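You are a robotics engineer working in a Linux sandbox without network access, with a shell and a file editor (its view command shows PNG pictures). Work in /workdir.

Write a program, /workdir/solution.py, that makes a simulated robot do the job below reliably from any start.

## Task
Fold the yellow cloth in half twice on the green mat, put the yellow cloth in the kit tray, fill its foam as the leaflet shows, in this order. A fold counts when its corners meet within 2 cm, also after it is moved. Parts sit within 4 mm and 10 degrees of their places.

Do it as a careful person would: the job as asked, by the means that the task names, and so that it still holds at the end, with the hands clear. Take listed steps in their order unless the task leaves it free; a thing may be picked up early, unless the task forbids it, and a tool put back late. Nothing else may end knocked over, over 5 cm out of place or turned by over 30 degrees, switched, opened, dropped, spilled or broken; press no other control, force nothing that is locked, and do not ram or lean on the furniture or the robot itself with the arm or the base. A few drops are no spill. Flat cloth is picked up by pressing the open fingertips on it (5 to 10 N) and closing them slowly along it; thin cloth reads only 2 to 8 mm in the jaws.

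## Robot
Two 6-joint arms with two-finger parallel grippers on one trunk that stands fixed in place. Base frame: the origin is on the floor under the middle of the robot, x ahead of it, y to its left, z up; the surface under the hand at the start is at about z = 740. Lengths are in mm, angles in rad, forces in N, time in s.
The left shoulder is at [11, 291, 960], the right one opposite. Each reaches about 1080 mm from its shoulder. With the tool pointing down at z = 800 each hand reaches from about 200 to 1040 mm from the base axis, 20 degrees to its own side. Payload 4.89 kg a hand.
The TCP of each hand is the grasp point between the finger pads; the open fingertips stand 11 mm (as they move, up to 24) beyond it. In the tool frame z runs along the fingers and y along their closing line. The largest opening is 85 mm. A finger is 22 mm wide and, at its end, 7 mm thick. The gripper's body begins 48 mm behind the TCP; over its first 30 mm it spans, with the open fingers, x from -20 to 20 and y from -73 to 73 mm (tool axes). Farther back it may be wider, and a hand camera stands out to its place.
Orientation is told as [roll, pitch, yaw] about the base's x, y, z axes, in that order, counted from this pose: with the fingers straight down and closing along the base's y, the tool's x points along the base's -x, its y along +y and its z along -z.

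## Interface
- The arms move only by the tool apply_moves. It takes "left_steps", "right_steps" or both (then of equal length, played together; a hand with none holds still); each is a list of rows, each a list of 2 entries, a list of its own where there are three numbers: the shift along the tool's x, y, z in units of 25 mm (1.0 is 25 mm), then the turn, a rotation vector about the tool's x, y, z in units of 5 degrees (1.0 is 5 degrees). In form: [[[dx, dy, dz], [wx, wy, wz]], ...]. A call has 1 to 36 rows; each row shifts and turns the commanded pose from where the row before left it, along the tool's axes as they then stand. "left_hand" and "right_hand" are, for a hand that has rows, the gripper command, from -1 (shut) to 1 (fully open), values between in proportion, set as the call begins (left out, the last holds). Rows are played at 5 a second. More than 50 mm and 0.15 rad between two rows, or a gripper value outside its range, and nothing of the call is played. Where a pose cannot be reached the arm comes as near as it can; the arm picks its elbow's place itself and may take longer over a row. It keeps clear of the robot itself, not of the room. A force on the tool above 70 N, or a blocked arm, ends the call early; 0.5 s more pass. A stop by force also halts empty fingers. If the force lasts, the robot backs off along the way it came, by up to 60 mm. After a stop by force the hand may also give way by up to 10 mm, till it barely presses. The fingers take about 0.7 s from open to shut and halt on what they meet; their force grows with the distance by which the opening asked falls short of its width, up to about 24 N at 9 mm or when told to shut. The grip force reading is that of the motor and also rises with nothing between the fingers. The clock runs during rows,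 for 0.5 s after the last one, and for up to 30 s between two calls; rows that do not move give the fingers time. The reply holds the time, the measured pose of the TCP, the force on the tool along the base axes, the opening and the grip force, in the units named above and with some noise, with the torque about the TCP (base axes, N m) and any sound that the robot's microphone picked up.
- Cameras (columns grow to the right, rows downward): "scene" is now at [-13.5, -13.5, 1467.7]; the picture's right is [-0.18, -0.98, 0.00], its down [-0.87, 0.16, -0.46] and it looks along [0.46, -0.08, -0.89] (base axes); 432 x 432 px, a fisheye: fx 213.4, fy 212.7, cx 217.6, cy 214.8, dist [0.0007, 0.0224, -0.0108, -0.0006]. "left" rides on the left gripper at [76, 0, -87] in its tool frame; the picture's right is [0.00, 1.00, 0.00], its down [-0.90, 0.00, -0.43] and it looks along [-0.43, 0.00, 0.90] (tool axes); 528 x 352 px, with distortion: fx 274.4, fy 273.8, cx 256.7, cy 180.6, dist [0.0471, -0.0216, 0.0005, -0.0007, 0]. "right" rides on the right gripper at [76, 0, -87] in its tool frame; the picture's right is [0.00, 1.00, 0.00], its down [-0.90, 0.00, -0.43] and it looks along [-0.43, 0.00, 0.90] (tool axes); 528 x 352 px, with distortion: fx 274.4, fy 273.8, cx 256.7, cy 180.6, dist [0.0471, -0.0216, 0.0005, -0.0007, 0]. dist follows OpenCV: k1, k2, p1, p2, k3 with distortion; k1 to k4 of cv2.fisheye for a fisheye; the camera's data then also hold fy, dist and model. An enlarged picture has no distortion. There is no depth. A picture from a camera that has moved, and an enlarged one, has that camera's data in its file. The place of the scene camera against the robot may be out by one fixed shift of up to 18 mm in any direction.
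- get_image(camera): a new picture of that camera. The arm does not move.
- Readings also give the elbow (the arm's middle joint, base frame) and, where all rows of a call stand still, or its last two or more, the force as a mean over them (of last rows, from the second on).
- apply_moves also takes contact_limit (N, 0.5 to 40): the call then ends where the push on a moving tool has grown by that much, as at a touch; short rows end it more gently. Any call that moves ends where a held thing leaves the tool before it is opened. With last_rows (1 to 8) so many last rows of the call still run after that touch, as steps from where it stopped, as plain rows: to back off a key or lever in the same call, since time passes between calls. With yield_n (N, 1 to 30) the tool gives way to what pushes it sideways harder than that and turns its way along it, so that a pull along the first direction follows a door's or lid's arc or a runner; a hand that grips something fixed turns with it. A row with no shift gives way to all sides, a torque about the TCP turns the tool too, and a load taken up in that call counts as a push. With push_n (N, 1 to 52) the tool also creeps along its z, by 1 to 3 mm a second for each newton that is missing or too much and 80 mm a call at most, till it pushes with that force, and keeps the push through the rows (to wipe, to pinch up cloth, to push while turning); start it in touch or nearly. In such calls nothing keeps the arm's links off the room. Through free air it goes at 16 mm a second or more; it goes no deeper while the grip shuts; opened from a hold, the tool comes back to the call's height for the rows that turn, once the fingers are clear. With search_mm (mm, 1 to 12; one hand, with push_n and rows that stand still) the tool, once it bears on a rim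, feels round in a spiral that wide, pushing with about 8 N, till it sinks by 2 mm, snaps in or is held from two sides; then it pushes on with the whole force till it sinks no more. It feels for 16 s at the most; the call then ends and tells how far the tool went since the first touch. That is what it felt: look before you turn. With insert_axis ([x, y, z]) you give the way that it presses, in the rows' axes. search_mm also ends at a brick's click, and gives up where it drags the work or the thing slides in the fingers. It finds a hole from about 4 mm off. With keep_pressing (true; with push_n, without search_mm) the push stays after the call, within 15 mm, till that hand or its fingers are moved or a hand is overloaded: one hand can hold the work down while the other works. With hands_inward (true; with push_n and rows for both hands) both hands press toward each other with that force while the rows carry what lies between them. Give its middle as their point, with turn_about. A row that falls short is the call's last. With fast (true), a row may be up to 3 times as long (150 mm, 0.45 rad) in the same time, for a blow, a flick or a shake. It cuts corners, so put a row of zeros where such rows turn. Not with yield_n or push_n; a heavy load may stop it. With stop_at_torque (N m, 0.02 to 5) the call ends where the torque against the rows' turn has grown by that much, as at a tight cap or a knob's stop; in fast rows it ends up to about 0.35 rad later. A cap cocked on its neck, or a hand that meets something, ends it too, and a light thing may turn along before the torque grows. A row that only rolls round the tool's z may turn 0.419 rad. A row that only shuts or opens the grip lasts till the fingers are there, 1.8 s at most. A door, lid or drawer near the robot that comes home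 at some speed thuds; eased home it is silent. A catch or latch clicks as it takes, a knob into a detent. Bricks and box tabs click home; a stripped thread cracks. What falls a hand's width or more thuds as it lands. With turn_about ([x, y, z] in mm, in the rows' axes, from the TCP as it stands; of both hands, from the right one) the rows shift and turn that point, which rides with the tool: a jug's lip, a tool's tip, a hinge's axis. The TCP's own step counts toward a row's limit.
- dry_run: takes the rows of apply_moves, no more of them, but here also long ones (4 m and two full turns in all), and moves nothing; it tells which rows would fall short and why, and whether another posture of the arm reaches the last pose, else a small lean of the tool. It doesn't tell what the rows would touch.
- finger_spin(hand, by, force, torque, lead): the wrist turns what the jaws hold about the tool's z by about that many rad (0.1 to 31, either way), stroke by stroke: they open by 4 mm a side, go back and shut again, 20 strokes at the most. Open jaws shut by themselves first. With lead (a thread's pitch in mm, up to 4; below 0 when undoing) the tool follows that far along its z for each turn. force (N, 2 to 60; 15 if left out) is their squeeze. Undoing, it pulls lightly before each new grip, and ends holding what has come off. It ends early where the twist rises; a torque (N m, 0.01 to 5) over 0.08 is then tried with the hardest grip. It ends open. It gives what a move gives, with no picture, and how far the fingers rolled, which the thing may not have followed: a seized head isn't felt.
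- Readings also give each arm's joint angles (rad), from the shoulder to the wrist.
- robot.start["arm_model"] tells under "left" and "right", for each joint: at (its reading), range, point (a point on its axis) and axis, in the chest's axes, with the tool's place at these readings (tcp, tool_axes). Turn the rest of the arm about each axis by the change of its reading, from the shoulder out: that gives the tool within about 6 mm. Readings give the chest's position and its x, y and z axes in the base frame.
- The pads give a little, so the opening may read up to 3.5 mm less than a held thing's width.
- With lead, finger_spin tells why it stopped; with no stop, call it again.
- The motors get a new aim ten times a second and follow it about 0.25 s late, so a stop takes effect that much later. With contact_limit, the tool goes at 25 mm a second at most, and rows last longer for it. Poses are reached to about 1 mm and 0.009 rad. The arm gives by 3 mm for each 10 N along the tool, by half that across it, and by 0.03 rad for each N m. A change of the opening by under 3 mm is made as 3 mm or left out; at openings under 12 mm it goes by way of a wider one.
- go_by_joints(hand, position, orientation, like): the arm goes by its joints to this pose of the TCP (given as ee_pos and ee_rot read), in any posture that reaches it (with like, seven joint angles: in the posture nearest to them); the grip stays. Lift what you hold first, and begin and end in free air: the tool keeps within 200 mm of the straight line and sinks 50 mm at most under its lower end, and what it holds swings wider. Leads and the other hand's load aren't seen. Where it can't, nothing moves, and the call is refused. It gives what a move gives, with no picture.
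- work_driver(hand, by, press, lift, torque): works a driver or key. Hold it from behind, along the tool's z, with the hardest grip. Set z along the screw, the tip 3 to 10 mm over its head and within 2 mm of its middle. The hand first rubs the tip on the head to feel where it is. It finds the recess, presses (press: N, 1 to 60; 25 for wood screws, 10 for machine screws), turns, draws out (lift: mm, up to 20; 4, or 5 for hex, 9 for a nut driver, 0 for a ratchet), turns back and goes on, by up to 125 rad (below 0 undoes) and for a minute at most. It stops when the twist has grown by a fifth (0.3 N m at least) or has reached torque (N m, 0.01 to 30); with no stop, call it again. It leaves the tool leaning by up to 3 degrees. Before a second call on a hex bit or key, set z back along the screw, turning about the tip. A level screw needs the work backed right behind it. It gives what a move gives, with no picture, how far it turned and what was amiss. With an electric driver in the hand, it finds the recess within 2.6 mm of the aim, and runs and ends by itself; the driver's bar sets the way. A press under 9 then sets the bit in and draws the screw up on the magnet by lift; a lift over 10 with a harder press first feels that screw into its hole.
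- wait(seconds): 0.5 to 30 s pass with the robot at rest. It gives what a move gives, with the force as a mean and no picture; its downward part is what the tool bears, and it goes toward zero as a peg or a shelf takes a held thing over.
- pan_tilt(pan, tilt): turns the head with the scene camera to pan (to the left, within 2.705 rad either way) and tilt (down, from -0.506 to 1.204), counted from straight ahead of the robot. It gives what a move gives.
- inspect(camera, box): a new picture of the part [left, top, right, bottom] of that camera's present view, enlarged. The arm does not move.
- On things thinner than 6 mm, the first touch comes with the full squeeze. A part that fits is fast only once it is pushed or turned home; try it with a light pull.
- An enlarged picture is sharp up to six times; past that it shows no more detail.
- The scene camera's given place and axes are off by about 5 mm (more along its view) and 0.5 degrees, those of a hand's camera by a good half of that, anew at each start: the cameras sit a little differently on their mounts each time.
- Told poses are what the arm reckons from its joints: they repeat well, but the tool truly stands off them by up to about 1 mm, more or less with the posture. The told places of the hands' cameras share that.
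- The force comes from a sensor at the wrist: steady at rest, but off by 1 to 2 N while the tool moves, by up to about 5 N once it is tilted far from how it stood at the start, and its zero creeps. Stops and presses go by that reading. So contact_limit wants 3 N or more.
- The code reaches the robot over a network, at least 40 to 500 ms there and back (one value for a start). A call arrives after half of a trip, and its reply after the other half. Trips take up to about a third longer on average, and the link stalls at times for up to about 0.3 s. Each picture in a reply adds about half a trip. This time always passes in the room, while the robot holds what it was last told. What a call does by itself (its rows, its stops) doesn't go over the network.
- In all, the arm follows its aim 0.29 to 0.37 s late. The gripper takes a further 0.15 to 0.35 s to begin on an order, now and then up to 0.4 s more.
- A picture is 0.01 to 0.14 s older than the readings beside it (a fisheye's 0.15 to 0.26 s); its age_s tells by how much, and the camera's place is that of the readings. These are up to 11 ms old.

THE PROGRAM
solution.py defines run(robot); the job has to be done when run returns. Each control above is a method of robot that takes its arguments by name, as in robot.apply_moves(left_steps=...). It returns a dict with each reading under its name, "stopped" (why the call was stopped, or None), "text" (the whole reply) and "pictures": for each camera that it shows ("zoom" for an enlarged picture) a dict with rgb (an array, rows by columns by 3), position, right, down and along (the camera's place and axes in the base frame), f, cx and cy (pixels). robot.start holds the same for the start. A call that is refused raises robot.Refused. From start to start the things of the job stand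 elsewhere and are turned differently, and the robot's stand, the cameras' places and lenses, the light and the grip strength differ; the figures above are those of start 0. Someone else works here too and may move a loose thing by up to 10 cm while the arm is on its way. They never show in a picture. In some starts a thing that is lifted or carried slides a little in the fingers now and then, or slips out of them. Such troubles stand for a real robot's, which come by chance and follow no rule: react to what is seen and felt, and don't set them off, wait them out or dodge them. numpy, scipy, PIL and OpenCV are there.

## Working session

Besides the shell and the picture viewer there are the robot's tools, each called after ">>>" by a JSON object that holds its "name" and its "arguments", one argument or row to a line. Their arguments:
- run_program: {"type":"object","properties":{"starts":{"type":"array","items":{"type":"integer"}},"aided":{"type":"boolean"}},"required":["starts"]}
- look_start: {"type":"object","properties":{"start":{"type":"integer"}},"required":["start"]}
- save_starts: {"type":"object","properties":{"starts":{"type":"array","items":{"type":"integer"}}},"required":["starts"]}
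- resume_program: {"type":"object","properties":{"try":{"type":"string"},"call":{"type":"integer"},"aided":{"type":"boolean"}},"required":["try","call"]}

Start 0 reads:
time: 0.0
left_ee_pos: [553.4, 88.3, 1066.2]
left_ee_rot: [0.0, 0.0, 0.0]
left_contact_force: [0.0, 0.0, 0.0]
left_moment: [0.0, 0.0, 0.0]
left_width: 85.1
left_grasp_force: 0.1
left_joint angles: [0.365, 0.22, 0.0, 1.52, 1.742, 1.571, 0.365]
left_elbow: [143.8, 380.0, 1375.1]
right_ee_pos: [571.4, -359.7, 1020.3]
right_ee_rot: [0.0, 0.0, 0.0]
right_contact_force: [0.0, 0.0, 0.0]
right_moment: [0.0, 0.0, 0.0]
right_width: 85.1
right_grasp_force: 0.1
right_joint angles: [-0.147, 0.058, 0.0, 1.829, 1.888, 1.571, -0.147]
right_elbow: [84.9, -417.2, 1384.0]
chest position: [0.1, -0.0, 959.9]
chest axes: [[1.0, 0.0004, 0.0], [-0.0004, 1.0, 0.0], [0.0, 0.0, 1.0]]
head pan, tilt: [-0.183, 1.089]
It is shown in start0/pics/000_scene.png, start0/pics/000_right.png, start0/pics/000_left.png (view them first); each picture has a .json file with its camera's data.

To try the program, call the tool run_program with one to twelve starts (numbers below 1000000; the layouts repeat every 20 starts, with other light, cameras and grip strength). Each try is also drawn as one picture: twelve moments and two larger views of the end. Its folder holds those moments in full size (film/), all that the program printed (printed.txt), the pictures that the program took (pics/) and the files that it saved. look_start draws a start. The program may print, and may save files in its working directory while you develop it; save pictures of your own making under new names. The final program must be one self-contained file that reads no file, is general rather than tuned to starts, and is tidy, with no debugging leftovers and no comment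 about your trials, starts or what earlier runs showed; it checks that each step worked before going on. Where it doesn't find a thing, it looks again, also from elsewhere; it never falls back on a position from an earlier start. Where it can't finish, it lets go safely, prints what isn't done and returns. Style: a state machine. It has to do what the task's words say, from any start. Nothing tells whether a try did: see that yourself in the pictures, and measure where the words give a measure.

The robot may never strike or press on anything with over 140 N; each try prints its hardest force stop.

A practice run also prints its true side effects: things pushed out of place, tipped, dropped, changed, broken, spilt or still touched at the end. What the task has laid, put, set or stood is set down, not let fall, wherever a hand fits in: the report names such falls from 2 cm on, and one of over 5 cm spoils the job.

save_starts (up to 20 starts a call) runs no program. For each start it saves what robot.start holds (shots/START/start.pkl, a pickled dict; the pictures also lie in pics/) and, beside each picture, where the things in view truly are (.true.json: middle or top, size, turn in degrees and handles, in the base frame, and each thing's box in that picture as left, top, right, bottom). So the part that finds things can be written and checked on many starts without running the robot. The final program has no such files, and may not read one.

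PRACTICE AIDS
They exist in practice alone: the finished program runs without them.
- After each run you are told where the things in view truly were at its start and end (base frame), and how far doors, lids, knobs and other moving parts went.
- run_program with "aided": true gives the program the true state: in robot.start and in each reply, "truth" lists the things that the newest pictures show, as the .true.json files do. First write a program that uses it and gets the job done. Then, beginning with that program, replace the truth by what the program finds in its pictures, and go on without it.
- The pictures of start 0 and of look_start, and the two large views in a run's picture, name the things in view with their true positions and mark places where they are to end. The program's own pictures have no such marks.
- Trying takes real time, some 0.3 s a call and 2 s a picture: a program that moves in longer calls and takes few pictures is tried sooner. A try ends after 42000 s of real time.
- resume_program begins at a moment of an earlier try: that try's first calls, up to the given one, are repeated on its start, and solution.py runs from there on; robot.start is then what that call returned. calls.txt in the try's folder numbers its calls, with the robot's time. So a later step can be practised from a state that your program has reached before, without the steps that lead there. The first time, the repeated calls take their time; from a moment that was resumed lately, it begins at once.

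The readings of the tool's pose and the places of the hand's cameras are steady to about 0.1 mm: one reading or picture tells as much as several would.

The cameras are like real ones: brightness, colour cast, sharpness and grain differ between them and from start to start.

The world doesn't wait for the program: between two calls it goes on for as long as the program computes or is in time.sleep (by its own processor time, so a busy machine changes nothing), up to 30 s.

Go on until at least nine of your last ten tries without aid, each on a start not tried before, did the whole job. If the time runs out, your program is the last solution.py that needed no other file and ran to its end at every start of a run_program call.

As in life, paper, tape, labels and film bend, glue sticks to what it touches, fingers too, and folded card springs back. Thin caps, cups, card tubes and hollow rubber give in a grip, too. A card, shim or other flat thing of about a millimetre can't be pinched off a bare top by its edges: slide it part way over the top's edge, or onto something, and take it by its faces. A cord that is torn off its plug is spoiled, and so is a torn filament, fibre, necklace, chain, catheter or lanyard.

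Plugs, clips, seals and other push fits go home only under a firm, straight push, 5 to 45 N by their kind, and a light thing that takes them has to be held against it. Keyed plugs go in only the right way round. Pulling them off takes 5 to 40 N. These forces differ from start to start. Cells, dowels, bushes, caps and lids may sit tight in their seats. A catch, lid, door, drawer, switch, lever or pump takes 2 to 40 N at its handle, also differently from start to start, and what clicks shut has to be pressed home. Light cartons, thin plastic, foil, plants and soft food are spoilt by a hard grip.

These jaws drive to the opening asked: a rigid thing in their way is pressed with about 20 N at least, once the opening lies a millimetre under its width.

```bash
cd /workdir && ls -laR . | head -50 && cat start0/pics/*.json; nproc; free -g; python3 -c "import cv2, scipy, numpy; print(cv2.__version__, scipy.__version__, numpy.__version__)"
```

```text
.:
total 16
drwxr-xr-x  4 agent agent 4096 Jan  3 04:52 .
drwxr-xr-x 22 root  root  4096 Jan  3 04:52 ..
drwxr-xr-x  2 agent agent 4096 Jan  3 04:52 pics
drwxr-xr-x  3 agent agent 4096 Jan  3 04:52 start0

./pics:
total 8
drwxr-xr-x 2 agent agent 4096 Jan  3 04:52 .
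drwxr-xr-x 4 agent agent 4096 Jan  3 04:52 ..

./start0:
total 12
drwxr-xr-x 3 agent agent 4096 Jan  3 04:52 .
drwxr-xr-x 4 agent agent 4096 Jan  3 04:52 ..
drwxr-xr-x 2 agent agent 4096 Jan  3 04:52 pics

./start0/pics:
total 720
drwxr-xr-x 2 agent agent   4096 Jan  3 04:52 .
drwxr-xr-x 3 agent agent   4096 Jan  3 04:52 ..
-rw-r--r-- 1 agent agent    271 Jan  1  1970 000_left.json
-rw-r--r-- 1 agent agent 214741 Jan  1  1970 000_left.png
-rw-r--r-- 1 agent agent    271 Jan  1  1970 000_right.json
-rw-r--r-- 1 agent agent 204743 Jan  1  1970 000_right.png
-rw-r--r-- 1 agent agent    273 Jan  1  1970 000_scene.json
-rw-r--r-- 1 agent agent 293363 Jan  1  1970 000_scene.png
{"position": [475.9, 87.6, 1153.4], "right": [0.0005, 1.0, -0.0004], "down": [0.9023, -0.0003, 0.431], "along": [0.431, -0.0006, -0.9023], "f": 274.4, "cx": 256.7, "cy": 180.6, "fy": 273.8, "dist": [0.0471, -0.0216, 0.0005, -0.0007, 0], "model": "radial", "age_s": 0.085}{"position": [495.9, -359.4, 1106.5], "right": [0.0003, 1.0, -0.0006], "down": [0.9023, 0.0, 0.4312], "along": [0.4312, -0.0007, -0.9023], "f": 274.4, "cx": 256.7, "cy": 180.6, "fy": 273.8, "dist": [0.0471, -0.0216, 0.0005, -0.0007, 0], "model": "radial", "age_s": 0.095}{"position": [-13.5, -13.5, 1467.7], "right": [-0.1827, -0.9832, 0.0], "down": [-0.8715, 0.1619, -0.4628], "along": [0.455, -0.0846, -0.8865], "f": 213.4, "cx": 217.6, "cy": 214.8, "fy": 212.7, "dist": [0.0007, 0.0224, -0.0108, -0.0006], "model": "fisheye", "age_s": 0.205}2
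               total        used        free      shared  buff/cache   available
Mem:               3           0           3           0           0           3
Swap:              0           0           0
4.12.0 1.16.1 2.3.5
```

View /workdir/start0/pics/000_scene.png

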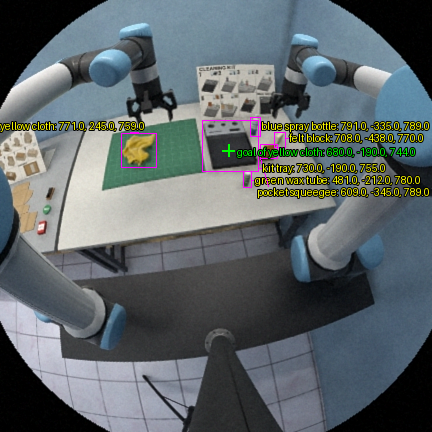

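View /workdir/start0/pics/000_right.png

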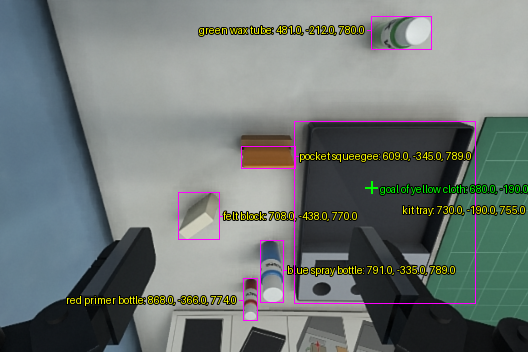

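View /workdir/start0/pics/000_left.png

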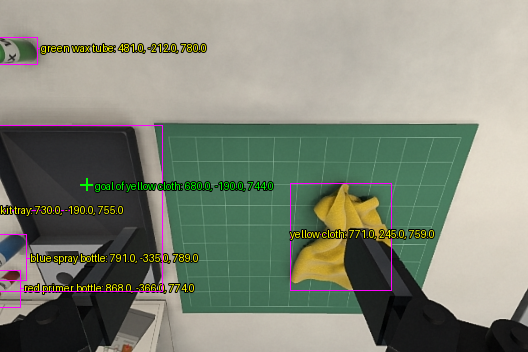

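>>> {"name": "save_starts", "arguments": {
  "starts": [0,1,2,3,4,5,6,7,8,9,10,11,12,13,14,15,16,17,18,19]
}}

```text
shots/0: start.pkl, pics/000_scene.true.json, pics/000_right.true.json, pics/000_left.true.json
shots/1: start.pkl, pics/000_scene.true.json, pics/000_right.true.json, pics/000_left.true.json
shots/2: start.pkl, pics/000_scene.true.json, pics/000_right.true.json, pics/000_left.true.json
shots/3: start.pkl, pics/000_scene.true.json, pics/000_right.true.json, pics/000_left.true.json
shots/4: start.pkl, pics/000_scene.true.json, pics/000_right.true.json, pics/000_left.true.json
shots/5: start.pkl, pics/000_scene.true.json, pics/000_right.true.json, pics/000_left.true.json
shots/6: start.pkl, pics/000_scene.true.json, pics/000_right.true.json, pics/000_left.true.json
shots/7: start.pkl, pics/000_scene.true.json, pics/000_right.true.json, pics/000_left.true.json
shots/8: start.pkl, pics/000_scene.true.json, pics/000_right.true.json, pics/000_left.true.json
shots/9: start.pkl, pics/000_scene.true.json, pics/000_right.true.json, pics/000_left.true.json
shots/10: start.pkl, pics/000_scene.true.json, pics/000_right.true.json, pics/000_left.true.json
shots/11: start.pkl, pics/000_scene.true.json, pics/000_right.true.json, pics/000_left.true.json
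shots/12: start.pkl, pics/000_scene.true.json, pics/000_right.true.json, pics/000_left.true.json
shots/13: start.pkl, pics/000_scene.true.json, pics/000_right.true.json, pics/000_left.true.json
shots/14: start.pkl, pics/000_scene.true.json, pics/000_right.true.json, pics/000_left.true.json
shots/15: start.pkl, pics/000_scene.true.json, pics/000_right.true.json, pics/000_left.true.json
shots/16: start.pkl, pics/000_scene.true.json, pics/000_right.true.json, pics/000_left.true.json
shots/17: start.pkl, pics/000_scene.true.json, pics/000_right.true.json, pics/000_left.true.json
shots/18: start.pkl, pics/000_scene.true.json, pics/000_right.true.json, pics/000_left.true.json
shots/19: start.pkl, pics/000_scene.true.json, pics/000_right.true.json, pics/000_left.true.json
```

>>> {"name": "look_start", "arguments": {
  "start": 1
}}

```text
time: 0.0
left_ee_pos: [630.0, 86.8, 1023.8]
left_ee_rot: [0.0, 0.0, 0.0]
left_contact_force: [0.0, 0.0, 0.0]
left_moment: [0.0, 0.0, 0.0]
left_width: 85.3
left_grasp_force: 0.1
left_joint angles: [0.325, 0.396, 0.0, 1.396, 1.792, 1.571, 0.325]
left_elbow: [213.2, 361.2, 1352.2]
right_ee_pos: [473.3, -381.3, 1016.9]
right_ee_rot: [0.0, 0.0, 0.001]
right_contact_force: [0.0, 0.0, 0.0]
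right_moment: [0.0, 0.0, 0.0]
right_width: 85.3
right_grasp_force: 0.0
right_joint angles: [-0.236, -0.192, 0.0, 2.07, 1.878, 1.571, -0.237]
right_elbow: [-17.1, -394.0, 1377.0]
chest position: [0.0, 0.1, 960.0]
chest axes: [[1.0, 0.0004, 0.0], [-0.0004, 1.0, 0.0], [0.0, 0.0, 1.0]]
head pan, tilt: [-0.026, 0.836]
pictures: runs/002_start1/pics/000_scene.png, runs/002_start1/pics/000_right.png, runs/002_start1/pics/000_left.png
```

```bash
cd /workdir && ls -R shots/0 runs; cat shots/0/pics/000_scene.true.json; echo; cat shots/1/pics/000_scene.true.json; echo; python3 -c "
import pickle
d=pickle.load(open('shots/0/start.pkl','rb'))
for k,v in d.items():
    if k=='pictures':
        for c,p in v.items():
            print(c,{a:(b if a!='rgb' else b.shape) for a,b in p.items()})
    else: print(k,':',v)
"
```

```text
runs:
002_start1

runs/002_start1:
pics

runs/002_start1/pics:
000_left.json
000_left.png
000_right.json
000_right.png
000_scene.json
000_scene.png

shots/0:
pics
start.pkl

shots/0/pics:
000_left.json
000_left.png
000_left.true.json
000_right.json
000_right.png
000_right.true.json
000_scene.json
000_scene.png
000_scene.true.json
{"time_s": 0.0, "things": [{"name": "yellow cloth", "centre": [771.0, 245.0, 759.0], "corners": [[673.0, 219.0, 776.0], [874.0, 160.0, 745.0], [884.0, 318.0, 745.0], [690.0, 285.0, 754.0]], "top_z": 792.0, "own_corners": [[745.0, 285.0, 748.0], [690.0, 237.0, 745.0], [881.0, 188.0, 745.0], [884.0, 318.0, 745.0]], "lies_open": 0.31, "box": [121, 133, 156, 167]}, {"name": "green mat", "top": [775.0, 180.0, 744.0], "size": [480.0, 400.0], "yaw": 90.0}, {"name": "kit tray", "top": [680.0, -190.0, 744.0], "size": [190.0, 190.0], "yaw": -90.0}, {"name": "blue spray bottle", "centre": [791.0, -335.0, 789.0], "size": [32.0, 32.0, 98.0], "yaw":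 -42.0, "tilt": 0, "foot_top_z": [740.0, 838.0], "box": [250, 117, 260, 136]}, {"name": "red primer bottle", "centre": [868.0, -366.0, 774.0], "size": [22.0, 22.0, 68.0], "yaw": -27.0, "tilt": 0, "foot_top_z": [740.0, 808.0]}, {"name": "green wax tube", "centre": [481.0, -212.0, 780.0], "size": [27.0, 27.0, 80.0], "yaw": 6.0, "tilt": 0, "foot_top_z": [740.0, 820.0], "box": [243, 171, 251, 187]}, {"name": "pocket squeegee", "centre": [609.0, -345.0, 789.0], "size": [58.0, 2.0, 90.0], "yaw": -90.0, "tilt": 2, "foot_top_z": [744.0, 834.0], "box": [260, 144, 277, 158]}, {"name": "felt block", "centre": [708.0, -438.0, 770.0], "size": [50.0, 18.0, 60.0], "yaw": 129.0, "tilt": 0, "foot_top_z": [740.0, 800.0], "box": [274, 132, 285, 147]}, {"name": "kit tray", "centre": [730.0, -190.0, 755.0], "size": [200.0, 300.0, 30.0], "yaw": -90.0, "tilt": 0, "foot_top_z": [740.0, 770.0], "box": [202, 120, 258, 171]}]}
{"time_s": 0.0, "things": [{"name": "yellow cloth", "centre": [739.0, 270.0, 762.0], "corners": [[637.0, 234.0, 769.0], [840.0, 194.0, 758.0], [856.0, 352.0, 754.0], [651.0, 307.0, 759.0]], "top_z": 803.0, "own_corners": [[701.0, 306.0, 745.0], [654.0, 249.0, 745.0], [836.0, 223.0, 745.0], [853.0, 340.0, 745.0]], "lies_open": 0.34, "box": [142, 183, 176, 220]}, {"name": "green mat", "top": [725.0, 180.0, 744.0], "size": [480.0, 400.0], "yaw": 90.0}, {"name": "kit tray", "top": [630.0, -190.0, 744.0], "size": [190.0, 190.0], "yaw": -90.0}, {"name": "blue spray bottle", "centre": [658.0, -406.0, 789.0], "size": [32.0, 32.0, 98.0], "yaw": -98.0, "tilt": 0, "foot_top_z": [740.0, 838.0], "box": [294, 199, 305, 217]}, {"name": "red primer bottle", "centre": [781.0, -449.0, 774.0], "size": [22.0, 22.0, 68.0], "yaw": 80.0, "tilt": 0, "foot_top_z": [740.0, 808.0], "box": [296, 187, 304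, 199]}, {"name": "green wax tube", "centre": [827.0, -351.0, 780.0], "size": [27.0, 27.0, 80.0], "yaw": 20.0, "tilt": 0, "foot_top_z": [740.0, 820.0], "box": [276, 179, 285, 194]}, {"name": "pocket squeegee", "centre": [559.0, -345.0, 789.0], "size": [58.0, 2.0, 90.0], "yaw": -90.0, "tilt": 2, "foot_top_z": [744.0, 834.0], "box": [286, 218, 302, 230]}, {"name": "felt block", "centre": [478.0, -296.0, 770.0], "size": [50.0, 18.0, 60.0], "yaw": 130.0, "tilt": 0, "foot_top_z": [740.0, 800.0], "box": [279, 236, 293, 252]}, {"name": "kit tray", "centre": [680.0, -190.0, 755.0], "size": [200.0, 300.0, 30.0], "yaw": -90.0, "tilt": 0, "foot_top_z": [740.0, 770.0], "box": [230, 187, 281, 239]}]}
stopped : None
text : time: 0.0
left_ee_pos: [553.4, 88.3, 1066.2]
left_ee_rot: [0.0, 0.0, 0.0]
left_contact_force: [0.0, 0.0, 0.0]
left_moment: [0.0, 0.0, 0.0]
left_width: 85.1
left_grasp_force: 0.1
left_joint angles: [0.365, 0.22, 0.0, 1.52, 1.742, 1.571, 0.365]
left_elbow: [143.8, 380.0, 1375.1]
right_ee_pos: [571.4, -359.7, 1020.3]
right_ee_rot: [0.0, 0.0, 0.0]
right_contact_force: [0.0, 0.0, 0.0]
right_moment: [0.0, 0.0, 0.0]
right_width: 85.1
right_grasp_force: 0.1
right_joint angles: [-0.147, 0.058, 0.0, 1.829, 1.888, 1.571, -0.147]
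right_elbow: [84.9, -417.2, 1384.0]
chest position: [0.1, -0.0, 959.9]
chest axes: [[1.0, 0.0004, 0.0], [-0.0004, 1.0, 0.0], [0.0, 0.0, 1.0]]
head pan, tilt: [-0.183, 1.089]
time : 0.0
left_ee_pos : [553.4, 88.3, 1066.2]
left_ee_rot : [0.0, 0.0, 0.0]
left_contact_force : [0.0, 0.0, 0.0]
left_moment : [0.0, 0.0, 0.0]
left_width : 85.1
left_grasp_force : 0.1
left_joint angles : [0.365, 0.22, 0.0, 1.52, 1.742, 1.571, 0.365]
left_elbow : [143.8, 380.0, 1375.1]
right_ee_pos : [571.4, -359.7, 1020.3]
right_ee_rot : [0.0, 0.0, 0.0]
right_contact_force : [0.0, 0.0, 0.0]
right_moment : [0.0, 0.0, 0.0]
right_width : 85.1
right_grasp_force : 0.1
right_joint angles : [-0.147, 0.058, 0.0, 1.829, 1.888, 1.571, -0.147]
right_elbow : [84.9, -417.2, 1384.0]
chest position : [0.1, -0.0, 959.9]
chest axes : [[1.0, 0.0004, 0.0], [-0.0004, 1.0, 0.0], [0.0, 0.0, 1.0]]
head pan, tilt : [-0.183, 1.089]
scene {'position': array([ -13.5,  -13.5, 1467.7]), 'right': array([-0.1827, -0.9832,  0.    ]), 'down': array([-0.8715,  0.1619, -0.4628]), 'along': array([ 0.455 , -0.0846, -0.8865]), 'f': 213.4, 'cx': 217.6, 'cy': 214.8, 'fy': 212.7, 'dist': array([ 0.0007,  0.0224, -0.0108, -0.0006]), 'model': 'fisheye', 'age_s': 0.205, 'rgb': (432, 432, 3)}
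right {'position': array([ 495.9, -359.4, 1106.5]), 'right': array([ 3.e-04,  1.e+00, -6.e-04]), 'down': array([0.9023, 0.    , 0.4312]), 'along': array([ 4.312e-01, -7.000e-04, -9.023e-01]), 'f': 274.4, 'cx': 256.7, 'cy': 180.6, 'fy': 273.8, 'dist': array([ 0.0471, -0.0216,  0.0005, -0.0007,  0.    ]), 'model': 'radial', 'age_s': 0.095, 'rgb': (352, 528, 3)}
left {'position': array([ 475.9,   87.6, 1153.4]), 'right': array([ 5.e-04,  1.e+00, -4.e-04]), 'down': array([ 9.023e-01, -3.000e-04,  4.310e-01]), 'along': array([ 4.310e-01, -6.000e-04, -9.023e-01]), 'f': 274.4, 'cx': 256.7, 'cy': 180.6, 'fy': 273.8, 'dist': array([ 0.0471, -0.0216,  0.0005, -0.0007,  0.    ]), 'model': 'radial', 'age_s': 0.085, 'rgb': (352, 528, 3)}
arm_model : {'left': {'at': [0.36477, 0.22026, 0.0, 1.52071, 1.74131, 1.5708, 0.36442], 'range': [[-2.96706, 2.96706], [-1.65806, 1.95477], [0.0, 0.0], [0.03491, 2.86234], [-1.15192, 4.76475], [-2.96706, 2.96706], [-3.05433, 3.05433]], 'point': [[60.0, 420.0, 0.0], [10.8, 291.1, 0.0], [10.8, 291.1, 0.0], [144.2, 380.3, 414.7], [505.2, 242.5, 348.3], [459.9, 123.9, 348.3], [553.3, 88.2, 248.4]], 'axis': [[0.0, 0.0, -1.0], [0.3567, 0.9342, 0.0], [0.0, 0.0, 0.0], [0.3567, 0.9342, 0.0], [-0.3567, -0.9342, 0.0], [0.9342, -0.3567, 0.0003], [-0.0003, 0.0, 1.0]], 'slides': [False, False, False, False, False, False, False], 'tcp': [553.3, 88.2, 106.3], 'tool_axes': [[-1.0, 0.0003, -0.0003], [0.0003, 1.0, 0.0], [0.0003, 0.0, -1.0]]}, 'right': {'at': [-0.14661, 0.05777, 0.0, 1.82945, 1.88757, 1.57062, -0.14678], 'range': [[-2.96706, 2.96706], [-1.65806, 1.95477], [0.0, 0.0], [0.03491, 2.86234], [-1.15192, 4.76475], [-2.96706, 2.96706], [-3.05433, 3.05433]], 'point': [[60.0, -420.0, 0.0], [80.2, -283.5, 0.0], [80.2, -283.5, 0.0], [85.3, -416.7, 424.3], [453.8, -471.1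, 302.3], [472.4, -345.4, 302.3], [571.4, -360.0, 202.4]], 'axis': [[0.0, 0.0, 1.0], [0.1461, 0.9893, 0.0], [0.0, 0.0, 0.0], [0.1461, 0.9893, 0.0], [-0.1461, -0.9893, 0.0], [-0.9893, 0.1461, -0.0004], [0.0004, 0.0001, -1.0]], 'slides': [False, False, False, False, False, False, False], 'tcp': [571.4, -360.0, 60.3], 'tool_axes': [[-1.0, -0.0002, -0.0004], [-0.0002, 1.0, 0.0001], [0.0004, 0.0001, -1.0]]}}
```

View /workdir/runs/002_start1/pics/000_scene.png

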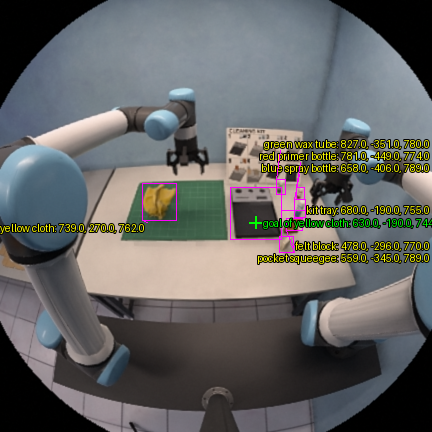

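```bash
cd /workdir && python3 -c "
import json,pickle
for s in range(20):
    th={}
    for c in ['scene','left','right']:
        for t in json.load(open(f'shots/{s}/pics/000_{c}.true.json'))['things']:
            th[(t['name'],'top' in t)]=t
    d=pickle.load(open(f'shots/{s}/start.pkl','rb'))
    print('---',s,d['left_ee_pos'],d['right_ee_pos'],d['head pan, tilt'],d['chest position'])
    for k,t in th.items():
        t.pop('box',None)
        if 'cloth' in k[0]: print('  ',t['name'],t['centre'],t['own_corners'] if 'own_corners' in t else t,t.get('lies_open'),t.get('top_z'))
        else: print('  ',t['name'],t.get('centre',t.get('top')),t['size'],t['yaw'],t.get('tilt'))
"

```

```text
--- 0 [553.4, 88.3, 1066.2] [571.4, -359.7, 1020.3] [-0.183, 1.089] [0.1, -0.0, 959.9]
   yellow cloth [771.0, 245.0, 759.0] [[745.0, 285.0, 748.0], [690.0, 237.0, 745.0], [881.0, 188.0, 745.0], [884.0, 318.0, 745.0]] 0.31 792.0
   green mat [775.0, 180.0, 744.0] [480.0, 400.0] 90.0 None
   kit tray [680.0, -190.0, 744.0] [190.0, 190.0] -90.0 None
   blue spray bottle [791.0, -335.0, 789.0] [32.0, 32.0, 98.0] -42.0 0
   red primer bottle [868.0, -366.0, 774.0] [22.0, 22.0, 68.0] -27.0 0
   green wax tube [481.0, -212.0, 780.0] [27.0, 27.0, 80.0] 6.0 0
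   pocket squeegee [609.0, -345.0, 789.0] [58.0, 2.0, 90.0] -90.0 2
   felt block [708.0, -438.0, 770.0] [50.0, 18.0, 60.0] 129.0 0
   kit tray [730.0, -190.0, 755.0] [200.0, 300.0, 30.0] -90.0 0
--- 1 [630.0, 86.8, 1023.8] [473.3, -381.3, 1016.9] [-0.026, 0.836] [0.0, 0.1, 960.0]
   yellow cloth [739.0, 270.0, 762.0] [[701.0, 306.0, 745.0], [654.0, 249.0, 745.0], [836.0, 223.0, 745.0], [853.0, 340.0, 745.0]] 0.34 803.0
   green mat [725.0, 180.0, 744.0] [480.0, 400.0] 90.0 None
   kit tray [630.0, -190.0, 744.0] [190.0, 190.0] -90.0 None
   blue spray bottle [658.0, -406.0, 789.0] [32.0, 32.0, 98.0] -98.0 0
   red primer bottle [781.0, -449.0, 774.0] [22.0, 22.0, 68.0] 80.0 0
   green wax tube [827.0, -351.0, 780.0] [27.0, 27.0, 80.0] 20.0 0
   pocket squeegee [559.0, -345.0, 789.0] [58.0, 2.0, 90.0] -90.0 2
   felt block [478.0, -296.0, 770.0] [50.0, 18.0, 60.0] 130.0 0
   kit tray [680.0, -190.0, 755.0] [200.0, 300.0, 30.0] -90.0 0
--- 2 [620.5, 171.4, 1001.5] [539.0, -413.9, 998.5] [-0.03, 1.0] [-0.0, -0.1, 960.1]
   yellow cloth [789.0, 172.0, 758.0] [[770.0, 223.0, 749.0], [709.0, 186.0, 745.0], [861.0, 69.0, 745.0], [906.0, 220.0, 746.0]] 0.37 789.0
   green mat [725.0, 180.0, 744.0] [480.0, 400.0] 90.0 None
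   kit tray [630.0, -190.0, 744.0] [190.0, 190.0] -90.0 None
   blue spray bottle [625.0, -346.0, 789.0] [32.0, 32.0, 98.0] 179.0 0
   red primer bottle [770.0, -385.0, 774.0] [22.0, 22.0, 68.0] 57.0 0
   green wax tube [443.0, -239.0, 780.0] [27.0, 27.0, 80.0] 16.0 0
   pocket squeegee [559.0, -345.0, 789.0] [58.0, 2.0, 90.0] -90.0 2
   felt block [677.0, -472.0, 770.0] [50.0, 18.0, 60.0] -126.0 0
   kit tray [680.0, -190.0, 755.0] [200.0, 300.0, 30.0] -90.0 0
--- 3 [556.7, 67.1, 1019.8] [618.7, -399.3, 1073.8] [0.103, 1.016] [0.0, -0.1, 960.0]
   yellow cloth [759.0, 264.0, 759.0] [[721.0, 332.0, 761.0], [681.0, 264.0, 745.0], [849.0, 171.0, 746.0], [891.0, 317.0, 745.0]] 0.32 794.0
   green mat [725.0, 180.0, 744.0] [480.0, 400.0] 90.0 None
   kit tray [630.0, -190.0, 744.0] [190.0, 190.0] -90.0 None
   blue spray bottle [647.0, -431.0, 789.0] [32.0, 32.0, 98.0] -131.0 0
   red primer bottle [664.0, -379.0, 774.0] [22.0, 22.0, 68.0] -6.0 0
   green wax tube [808.0, -374.0, 780.0] [27.0, 27.0, 80.0] 58.0 0
   pocket squeegee [559.0, -345.0, 789.0] [58.0, 2.0, 90.0] -90.0 2
   felt block [470.0, -422.0, 770.0] [50.0, 18.0, 60.0] -134.0 0
   kit tray [680.0, -190.0, 755.0] [200.0, 300.0, 30.0] -90.0 0
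--- 4 [545.4, 128.6, 1087.3] [432.0, -357.2, 1063.3] [-0.005, 0.853] [0.2, -0.0, 959.9]
   yellow cloth [736.0, 213.0, 761.0] [[699.0, 258.0, 745.0], [664.0, 195.0, 745.0], [850.0, 216.0, 745.0], [798.0, 338.0, 745.0]] 0.3 797.0
   green mat [675.0, 180.0, 744.0] [480.0, 400.0] 90.0 None
   kit tray [580.0, -190.0, 744.0] [190.0, 190.0] -90.0 None
   blue spray bottle [733.0, -427.0, 789.0] [32.0, 32.0, 98.0] -82.0 0
   red primer bottle [759.0, -358.0, 774.0] [22.0, 22.0, 68.0] 19.0 0
   green wax tube [562.0, -344.0, 780.0] [27.0, 27.0, 80.0] -133.0 0
   pocket squeegee [509.0, -345.0, 789.0] [58.0, 2.0, 90.0] -90.0 2
   felt block [659.0, -347.0, 770.0] [50.0, 18.0, 60.0] -109.0 0
   kit tray [630.0, -190.0, 755.0] [200.0, 300.0, 30.0] -90.0 0
--- 5 [590.8, 79.2, 1071.5] [451.8, -331.9, 1088.6] [-0.101, 0.84] [-0.1, 0.2, 959.9]
   yellow cloth [641.0, 194.0, 760.0] [[595.0, 226.0, 758.0], [568.0, 159.0, 745.0], [759.0, 144.0, 745.0], [742.0, 298.0, 747.0]] 0.32 790.0
   green mat [675.0, 180.0, 744.0] [480.0, 400.0] 90.0 None
   kit tray [580.0, -190.0, 744.0] [190.0, 190.0] -90.0 None
   blue spray bottle [681.0, -410.0, 789.0] [32.0, 32.0, 98.0] -118.0 0
   red primer bottle [617.0, -355.0, 774.0] [22.0, 22.0, 68.0] 105.0 0
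   green wax tube [765.0, -371.0, 780.0] [27.0, 27.0, 80.0] 141.0 0
   pocket squeegee [509.0, -345.0, 789.0] [58.0, 2.0, 90.0] -90.0 2
   felt block [578.0, -460.0, 770.0] [50.0, 18.0, 60.0] -22.0 0
   kit tray [630.0, -190.0, 755.0] [200.0, 300.0, 30.0] -90.0 0
--- 6 [628.0, 64.2, 1012.6] [551.4, -488.5, 1014.5] [-0.456, 0.949] [0.1, -0.1, 960.1]
   yellow cloth [854.0, 152.0, 758.0] [[821.0, 198.0, 749.0], [773.0, 145.0, 745.0], [957.0, 91.0, 745.0], [954.0, 240.0, 747.0]] 0.35 794.0
   green mat [775.0, 80.0, 744.0] [480.0, 400.0] 90.0 None
   kit tray [680.0, -290.0, 744.0] [190.0, 190.0] -90.0 None
   blue spray bottle [806.0, -470.0, 789.0] [32.0, 32.0, 98.0] -100.0 0
   red primer bottle [874.0, -468.0, 774.0] [22.0, 22.0, 68.0] 58.0 0
   green wax tube [722.0, -473.0, 780.0] [27.0, 27.0, 80.0] -132.0 0
   pocket squeegee [609.0, -445.0, 789.0] [58.0, 2.0, 90.0] -90.0 2
   felt block [862.0, -530.0, 770.0] [50.0, 18.0, 60.0] -168.0 0
   kit tray [730.0, -290.0, 755.0] [200.0, 300.0, 30.0] -90.0 0
--- 7 [551.4, 101.1, 1040.3] [540.3, -387.7, 1030.0] [-0.075, 0.799] [0.1, 0.1, 960.0]
   yellow cloth [765.0, 146.0, 757.0] [[730.0, 194.0, 753.0], [685.0, 139.0, 745.0], [878.0, 97.0, 745.0], [870.0, 256.0, 746.0]] 0.4 791.0
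   green mat [775.0, 130.0, 744.0] [480.0, 400.0] 90.0 None
   kit tray [680.0, -240.0, 744.0] [190.0, 190.0] -90.0 None
   blue spray bottle [670.0, -499.0, 789.0] [32.0, 32.0, 98.0] -94.0 0
   red primer bottle [824.0, -427.0, 774.0] [22.0, 22.0, 68.0] 78.0 0
   green wax tube [504.0, -442.0, 780.0] [27.0, 27.0, 80.0] 160.0 0
   pocket squeegee [609.0, -395.0, 789.0] [58.0, 2.0, 90.0] -90.0 2
   felt block [756.0, -433.0, 770.0] [50.0, 18.0, 60.0] 24.0 0
   kit tray [730.0, -240.0, 755.0] [200.0, 300.0, 30.0] -90.0 0
--- 8 [552.1, 95.5, 1036.6] [453.7, -393.7, 1071.6] [-0.209, 0.894] [0.1, 0.0, 960.0]
   yellow cloth [698.0, 249.0, 759.0] [[672.0, 286.0, 745.0], [611.0, 240.0, 745.0], [788.0, 169.0, 745.0], [808.0, 329.0, 745.0]] 0.37 798.0
   green mat [725.0, 130.0, 744.0] [480.0, 400.0] 90.0 None
   kit tray [630.0, -240.0, 744.0] [190.0, 190.0] -90.0 None
   blue spray bottle [698.0, -439.0, 789.0] [32.0, 32.0, 98.0] -10.0 0
   red primer bottle [774.0, -457.0, 774.0] [22.0, 22.0, 68.0] -23.0 0
   green wax tube [704.0, -530.0, 780.0] [27.0, 27.0, 80.0] -162.0 0
   pocket squeegee [559.0, -395.0, 789.0] [58.0, 2.0, 90.0] -90.0 2
   felt block [633.0, -402.0, 770.0] [50.0, 18.0, 60.0] 83.0 0
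--- 9 [600.8, 158.2, 1014.5] [637.8, -408.2, 1068.9] [0.009, 1.04] [0.0, -0.0, 960.2]
   yellow cloth [674.0, 271.0, 758.0] [[657.0, 314.0, 748.0], [591.0, 285.0, 745.0], [753.0, 163.0, 745.0], [802.0, 311.0, 745.0]] 0.33 791.0
   green mat [675.0, 180.0, 744.0] [480.0, 400.0] 90.0 None
   kit tray [580.0, -190.0, 744.0] [190.0, 190.0] -90.0 None
   blue spray bottle [605.0, -358.0, 789.0] [32.0, 32.0, 98.0] -51.0 0
   red primer bottle [350.0, -285.0, 774.0] [22.0, 22.0, 68.0] 3.0 0
   green wax tube [674.0, -349.0, 780.0] [27.0, 27.0, 80.0] 54.0 0
   pocket squeegee [509.0, -345.0, 789.0] [58.0, 2.0, 90.0] -90.0 2
   felt block [663.0, -451.0, 770.0] [50.0, 18.0, 60.0] -61.0 0
   cleaning kit leaflet [897.0, -355.0, 873.0] [420.0, 193.0, 265.0] -91.0 0
   kit tray [630.0, -190.0, 755.0] [200.0, 300.0, 30.0] -90.0 0
--- 10 [610.8, 8.9, 1000.4] [439.3, -401.3, 1059.7] [-0.086, 0.836] [0.2, 0.1, 960.0]
   yellow cloth [765.0, 160.0, 759.0] [[732.0, 224.0, 764.0], [683.0, 152.0, 745.0], [863.0, 86.0, 745.0], [898.0, 235.0, 745.0]] 0.36 792.0
   green mat [725.0, 130.0, 744.0] [480.0, 400.0] 90.0 None
   kit tray [630.0, -240.0, 744.0] [190.0, 190.0] -90.0 None
   blue spray bottle [762.0, -516.0, 789.0] [32.0, 32.0, 98.0] 160.0 0
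   red primer bottle [791.0, -411.0, 774.0] [22.0, 22.0, 68.0] -31.0 0
   green wax tube [669.0, -463.0, 780.0] [27.0, 27.0, 80.0] -139.0 0
   pocket squeegee [559.0, -395.0, 789.0] [58.0, 2.0, 90.0] -90.0 2
   felt block [852.0, -409.0, 770.0] [50.0, 18.0, 60.0] 109.0 0
   kit tray [680.0, -240.0, 755.0] [200.0, 300.0, 30.0] -90.0 0
--- 11 [542.3, 142.1, 1061.3] [556.1, -365.4, 1053.8] [0.068, 0.983] [-0.0, 0.0, 960.0]
   yellow cloth [712.0, 268.0, 760.0] [[697.0, 321.0, 745.0], [642.0, 253.0, 745.0], [825.0, 234.0, 745.0], [802.0, 373.0, 745.0]] 0.31 798.0
   green mat [725.0, 180.0, 744.0] [480.0, 400.0] 90.0 None
   kit tray [630.0, -190.0, 744.0] [190.0, 190.0] -90.0 None
   blue spray bottle [753.0, -392.0, 789.0] [32.0, 32.0, 98.0] 173.0 0
   red primer bottle [735.0, -325.0, 774.0] [22.0, 22.0, 68.0] 180.0 0
   green wax tube [492.0, -222.0, 780.0] [27.0, 27.0, 80.0] -61.0 0
   pocket squeegee [559.0, -345.0, 789.0] [58.0, 2.0, 90.0] -90.0 2
   felt block [501.0, -461.0, 770.0] [50.0, 18.0, 60.0] -5.0 0
   kit tray [680.0, -190.0, 755.0] [200.0, 300.0, 30.0] -90.0 0
--- 12 [626.1, 117.0, 1021.8] [413.4, -378.7, 1077.0] [0.072, 0.935] [0.1, 0.1, 960.1]
   yellow cloth [701.0, 238.0, 763.0] [[696.0, 281.0, 745.0], [611.0, 266.0, 745.0], [772.0, 154.0, 745.0], [843.0, 282.0, 746.0]] 0.33 812.0
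   green mat [675.0, 180.0, 744.0] [480.0, 400.0] 90.0 None
   kit tray [580.0, -190.0, 744.0] [190.0, 190.0] -90.0 None
   blue spray bottle [337.0, -281.0, 789.0] [32.0, 32.0, 98.0] 79.0 0
   red primer bottle [458.0, -436.0, 774.0] [22.0, 22.0, 68.0] 142.0 0
   green wax tube [650.0, -427.0, 780.0] [27.0, 27.0, 80.0] 102.0 0
   pocket squeegee [509.0, -345.0, 789.0] [58.0, 2.0, 90.0] -90.0 2
   felt block [695.0, -379.0, 770.0] [50.0, 18.0, 60.0] -166.0 0
   kit tray [630.0, -190.0, 755.0] [200.0, 300.0, 30.0] -90.0 0
--- 13 [545.2, 132.4, 1071.9] [683.6, -413.0, 1060.8] [-0.105, 0.998] [-0.1, 0.1, 959.9]
   yellow cloth [730.0, 157.0, 758.0] [[719.0, 199.0, 748.0], [652.0, 179.0, 745.0], [799.0, 52.0, 746.0], [872.0, 191.0, 746.0]] 0.34 792.0
   kit tray [630.0, -190.0, 744.0] [190.0, 190.0] -90.0 None
   blue spray bottle [454.0, -323.0, 789.0] [32.0, 32.0, 98.0] 55.0 0
   red primer bottle [794.0, -337.0, 774.0] [22.0, 22.0, 68.0] -56.0 0
   green wax tube [622.0, -387.0, 780.0] [27.0, 27.0, 80.0] 159.0 0
   pocket squeegee [559.0, -345.0, 789.0] [58.0, 2.0, 90.0] -90.0 2
   felt block [703.0, -481.0, 770.0] [50.0, 18.0, 60.0] -176.0 0
   kit tray [680.0, -190.0, 755.0] [200.0, 300.0, 30.0] -90.0 0
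   cleaning kit leaflet [976.0, -302.0, 873.0] [420.0, 193.0, 265.0] -92.0 0
--- 14 [559.3, 37.6, 1057.2] [506.1, -586.7, 1020.0] [0.234, 0.663] [-0.1, 0.0, 960.2]
   yellow cloth [714.0, 109.0, 760.0] [[697.0, 148.0, 745.0], [634.0, 105.0, 745.0], [799.0, 46.0, 745.0], [840.0, 180.0, 751.0]] 0.3 795.0
   kit tray [580.0, -290.0, 744.0] [190.0, 190.0] -90.0 None
   blue spray bottle [605.0, -432.0, 789.0] [32.0, 32.0, 98.0] -65.0 0
   red primer bottle [592.0, -530.0, 774.0] [22.0, 22.0, 68.0] -5.0 0
   green wax tube [385.0, -352.0, 780.0] [27.0, 27.0, 80.0] -111.0 0
   pocket squeegee [509.0, -445.0, 789.0] [58.0, 2.0, 90.0] -90.0 2
   felt block [701.0, -470.0, 770.0] [50.0, 18.0, 60.0] -167.0 0
   kit tray [630.0, -290.0, 755.0] [200.0, 300.0, 30.0] -90.0 0
--- 15 [638.5, -12.2, 992.2] [619.6, -509.8, 1009.3] [0.176, 0.817] [-0.1, 0.1, 960.0]
   yellow cloth [758.0, 174.0, 758.0] [[750.0, 235.0, 745.0], [679.0, 204.0, 745.0], [842.0, 91.0, 745.0], [882.0, 226.0, 746.0]] 0.36 790.0
   green mat [725.0, 80.0, 744.0] [480.0, 400.0] 90.0 None
   kit tray [630.0, -290.0, 744.0] [190.0, 190.0] -90.0 None
   blue spray bottle [612.0, -525.0, 789.0] [32.0, 32.0, 98.0] -91.0 0
   red primer bottle [650.0, -459.0, 774.0] [22.0, 22.0, 68.0] -43.0 0
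   green wax tube [695.0, -547.0, 780.0] [27.0, 27.0, 80.0] 94.0 0
   pocket squeegee [559.0, -445.0, 789.0] [58.0, 2.0, 90.0] -90.0 2
   felt block [394.0, -405.0, 770.0] [50.0, 18.0, 60.0] -21.0 0
   kit tray [680.0, -290.0, 755.0] [200.0, 300.0, 30.0] -90.0 0
   cleaning kit leaflet [961.0, -400.0, 873.0] [420.0, 193.0, 265.0] -93.0 0
--- 16 [612.0, 122.9, 1074.6] [509.4, -341.4, 1058.5] [-0.012, 0.831] [-0.0, -0.1, 960.0]
   yellow cloth [672.0, 248.0, 761.0] [[585.0, 332.0, 750.0], [595.0, 262.0, 745.0], [746.0, 146.0, 746.0], [799.0, 307.0, 746.0]] 0.31 801.0
   green mat [725.0, 180.0, 744.0] [480.0, 400.0] 90.0 None
   kit tray [630.0, -190.0, 744.0] [190.0, 190.0] -90.0 None
   blue spray bottle [810.0, -337.0, 789.0] [32.0, 32.0, 98.0] 128.0 0
   red primer bottle [773.0, -403.0, 774.0] [22.0, 22.0, 68.0] 47.0 0
   green wax tube [622.0, -375.0, 780.0] [27.0, 27.0, 80.0] -115.0 0
   pocket squeegee [559.0, -345.0, 789.0] [58.0, 2.0, 90.0] -90.0 2
   felt block [704.0, -355.0, 770.0] [50.0, 18.0, 60.0] -51.0 0
   kit tray [680.0, -190.0, 755.0] [200.0, 300.0, 30.0] -90.0 0
--- 17 [646.2, 35.4, 988.4] [425.3, -366.1, 986.6] [-0.037, 0.888] [-0.0, -0.1, 960.1]
   yellow cloth [732.0, 137.0, 756.0] [[721.0, 175.0, 745.0], [654.0, 143.0, 745.0], [838.0, 77.0, 745.0], [859.0, 221.0, 745.0]] 0.36 787.0
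   green mat [675.0, 130.0, 744.0] [480.0, 400.0] 90.0 None
   kit tray [580.0, -240.0, 744.0] [190.0, 190.0] -90.0 None
   blue spray bottle [757.0, -463.0, 789.0] [32.0, 32.0, 98.0] 79.0 0
   red primer bottle [721.0, -408.0, 774.0] [22.0, 22.0, 68.0] -75.0 0
   green wax tube [643.0, -397.0, 780.0] [27.0, 27.0, 80.0] 21.0 0
   pocket squeegee [509.0, -395.0, 789.0] [58.0, 2.0, 90.0] -90.0 2
   felt block [614.0, -513.0, 770.0] [50.0, 18.0, 60.0] -19.0 0
   kit tray [630.0, -240.0, 755.0] [200.0, 300.0, 30.0] -90.0 0
--- 18 [643.6, 61.1, 992.8] [445.6, -396.7, 1087.3] [0.07, 0.838] [-0.1, 0.1, 960.0]
   yellow cloth [769.0, 206.0, 760.0] [[748.0, 249.0, 751.0], [694.0, 212.0, 745.0], [862.0, 117.0, 746.0], [885.0, 272.0, 745.0]] 0.29 794.0
   green mat [725.0, 130.0, 744.0] [480.0, 400.0] 90.0 None
   kit tray [630.0, -240.0, 744.0] [190.0, 190.0] -90.0 None
   blue spray bottle [773.0, -467.0, 789.0] [32.0, 32.0, 98.0] -32.0 0
   red primer bottle [655.0, -404.0, 774.0] [22.0, 22.0, 68.0] -2.0 0
   green wax tube [609.0, -531.0, 780.0] [27.0, 27.0, 80.0] -107.0 0
   pocket squeegee [559.0, -395.0, 789.0] [58.0, 2.0, 90.0] -90.0 2
   felt block [771.0, -387.0, 770.0] [50.0, 18.0, 60.0] 23.0 0
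   kit tray [680.0, -240.0, 755.0] [200.0, 300.0, 30.0] -90.0 0
--- 19 [544.7, 133.2, 1035.4] [538.9, -428.0, 1060.3] [-0.119, 0.848] [-0.2, 0.0, 960.2]
   yellow cloth [769.0, 277.0, 758.0] [[729.0, 314.0, 745.0], [698.0, 250.0, 745.0], [883.0, 256.0, 746.0], [849.0, 394.0, 745.0]] 0.32 791.0
   green mat [725.0, 180.0, 744.0] [480.0, 400.0] 90.0 None
   kit tray [630.0, -190.0, 744.0] [190.0, 190.0] -90.0 None
   blue spray bottle [684.0, -444.0, 789.0] [32.0, 32.0, 98.0] -6.0 0
   red primer bottle [615.0, -348.0, 774.0] [22.0, 22.0, 68.0] 95.0 0
   green wax tube [792.0, -429.0, 780.0] [27.0, 27.0, 80.0] -177.0 0
   pocket squeegee [559.0, -345.0, 789.0] [58.0, 2.0, 90.0] -90.0 2
   felt block [740.0, -362.0, 770.0] [50.0, 18.0, 60.0] -123.0 0
   kit tray [680.0, -190.0, 755.0] [200.0, 300.0, 30.0] -90.0 0
```

```bash
cd /workdir && mkdir -p view && python3 -c "
from PIL import Image
for cam,sz in [('left',(528,352)),('right',(528,352))]:
    W=Image.new('RGB',(396*4,264*5))
    for s in range(20):
        W.paste(Image.open(f'shots/{s}/pics/000_{cam}.png').resize((396,264)),((s%4)*396,(s//4)*264))
    W.save(f'view/all_{cam}.png')
W=Image.new('RGB',(340*5,340*4))
for s in range(20):
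    W.paste(Image.open(f'shots/{s}/pics/000_scene.png').resize((340,340)),((s%5)*340,(s//5)*340))
W.save('view/all_scene.png')
"

```

```text
(no output)
```

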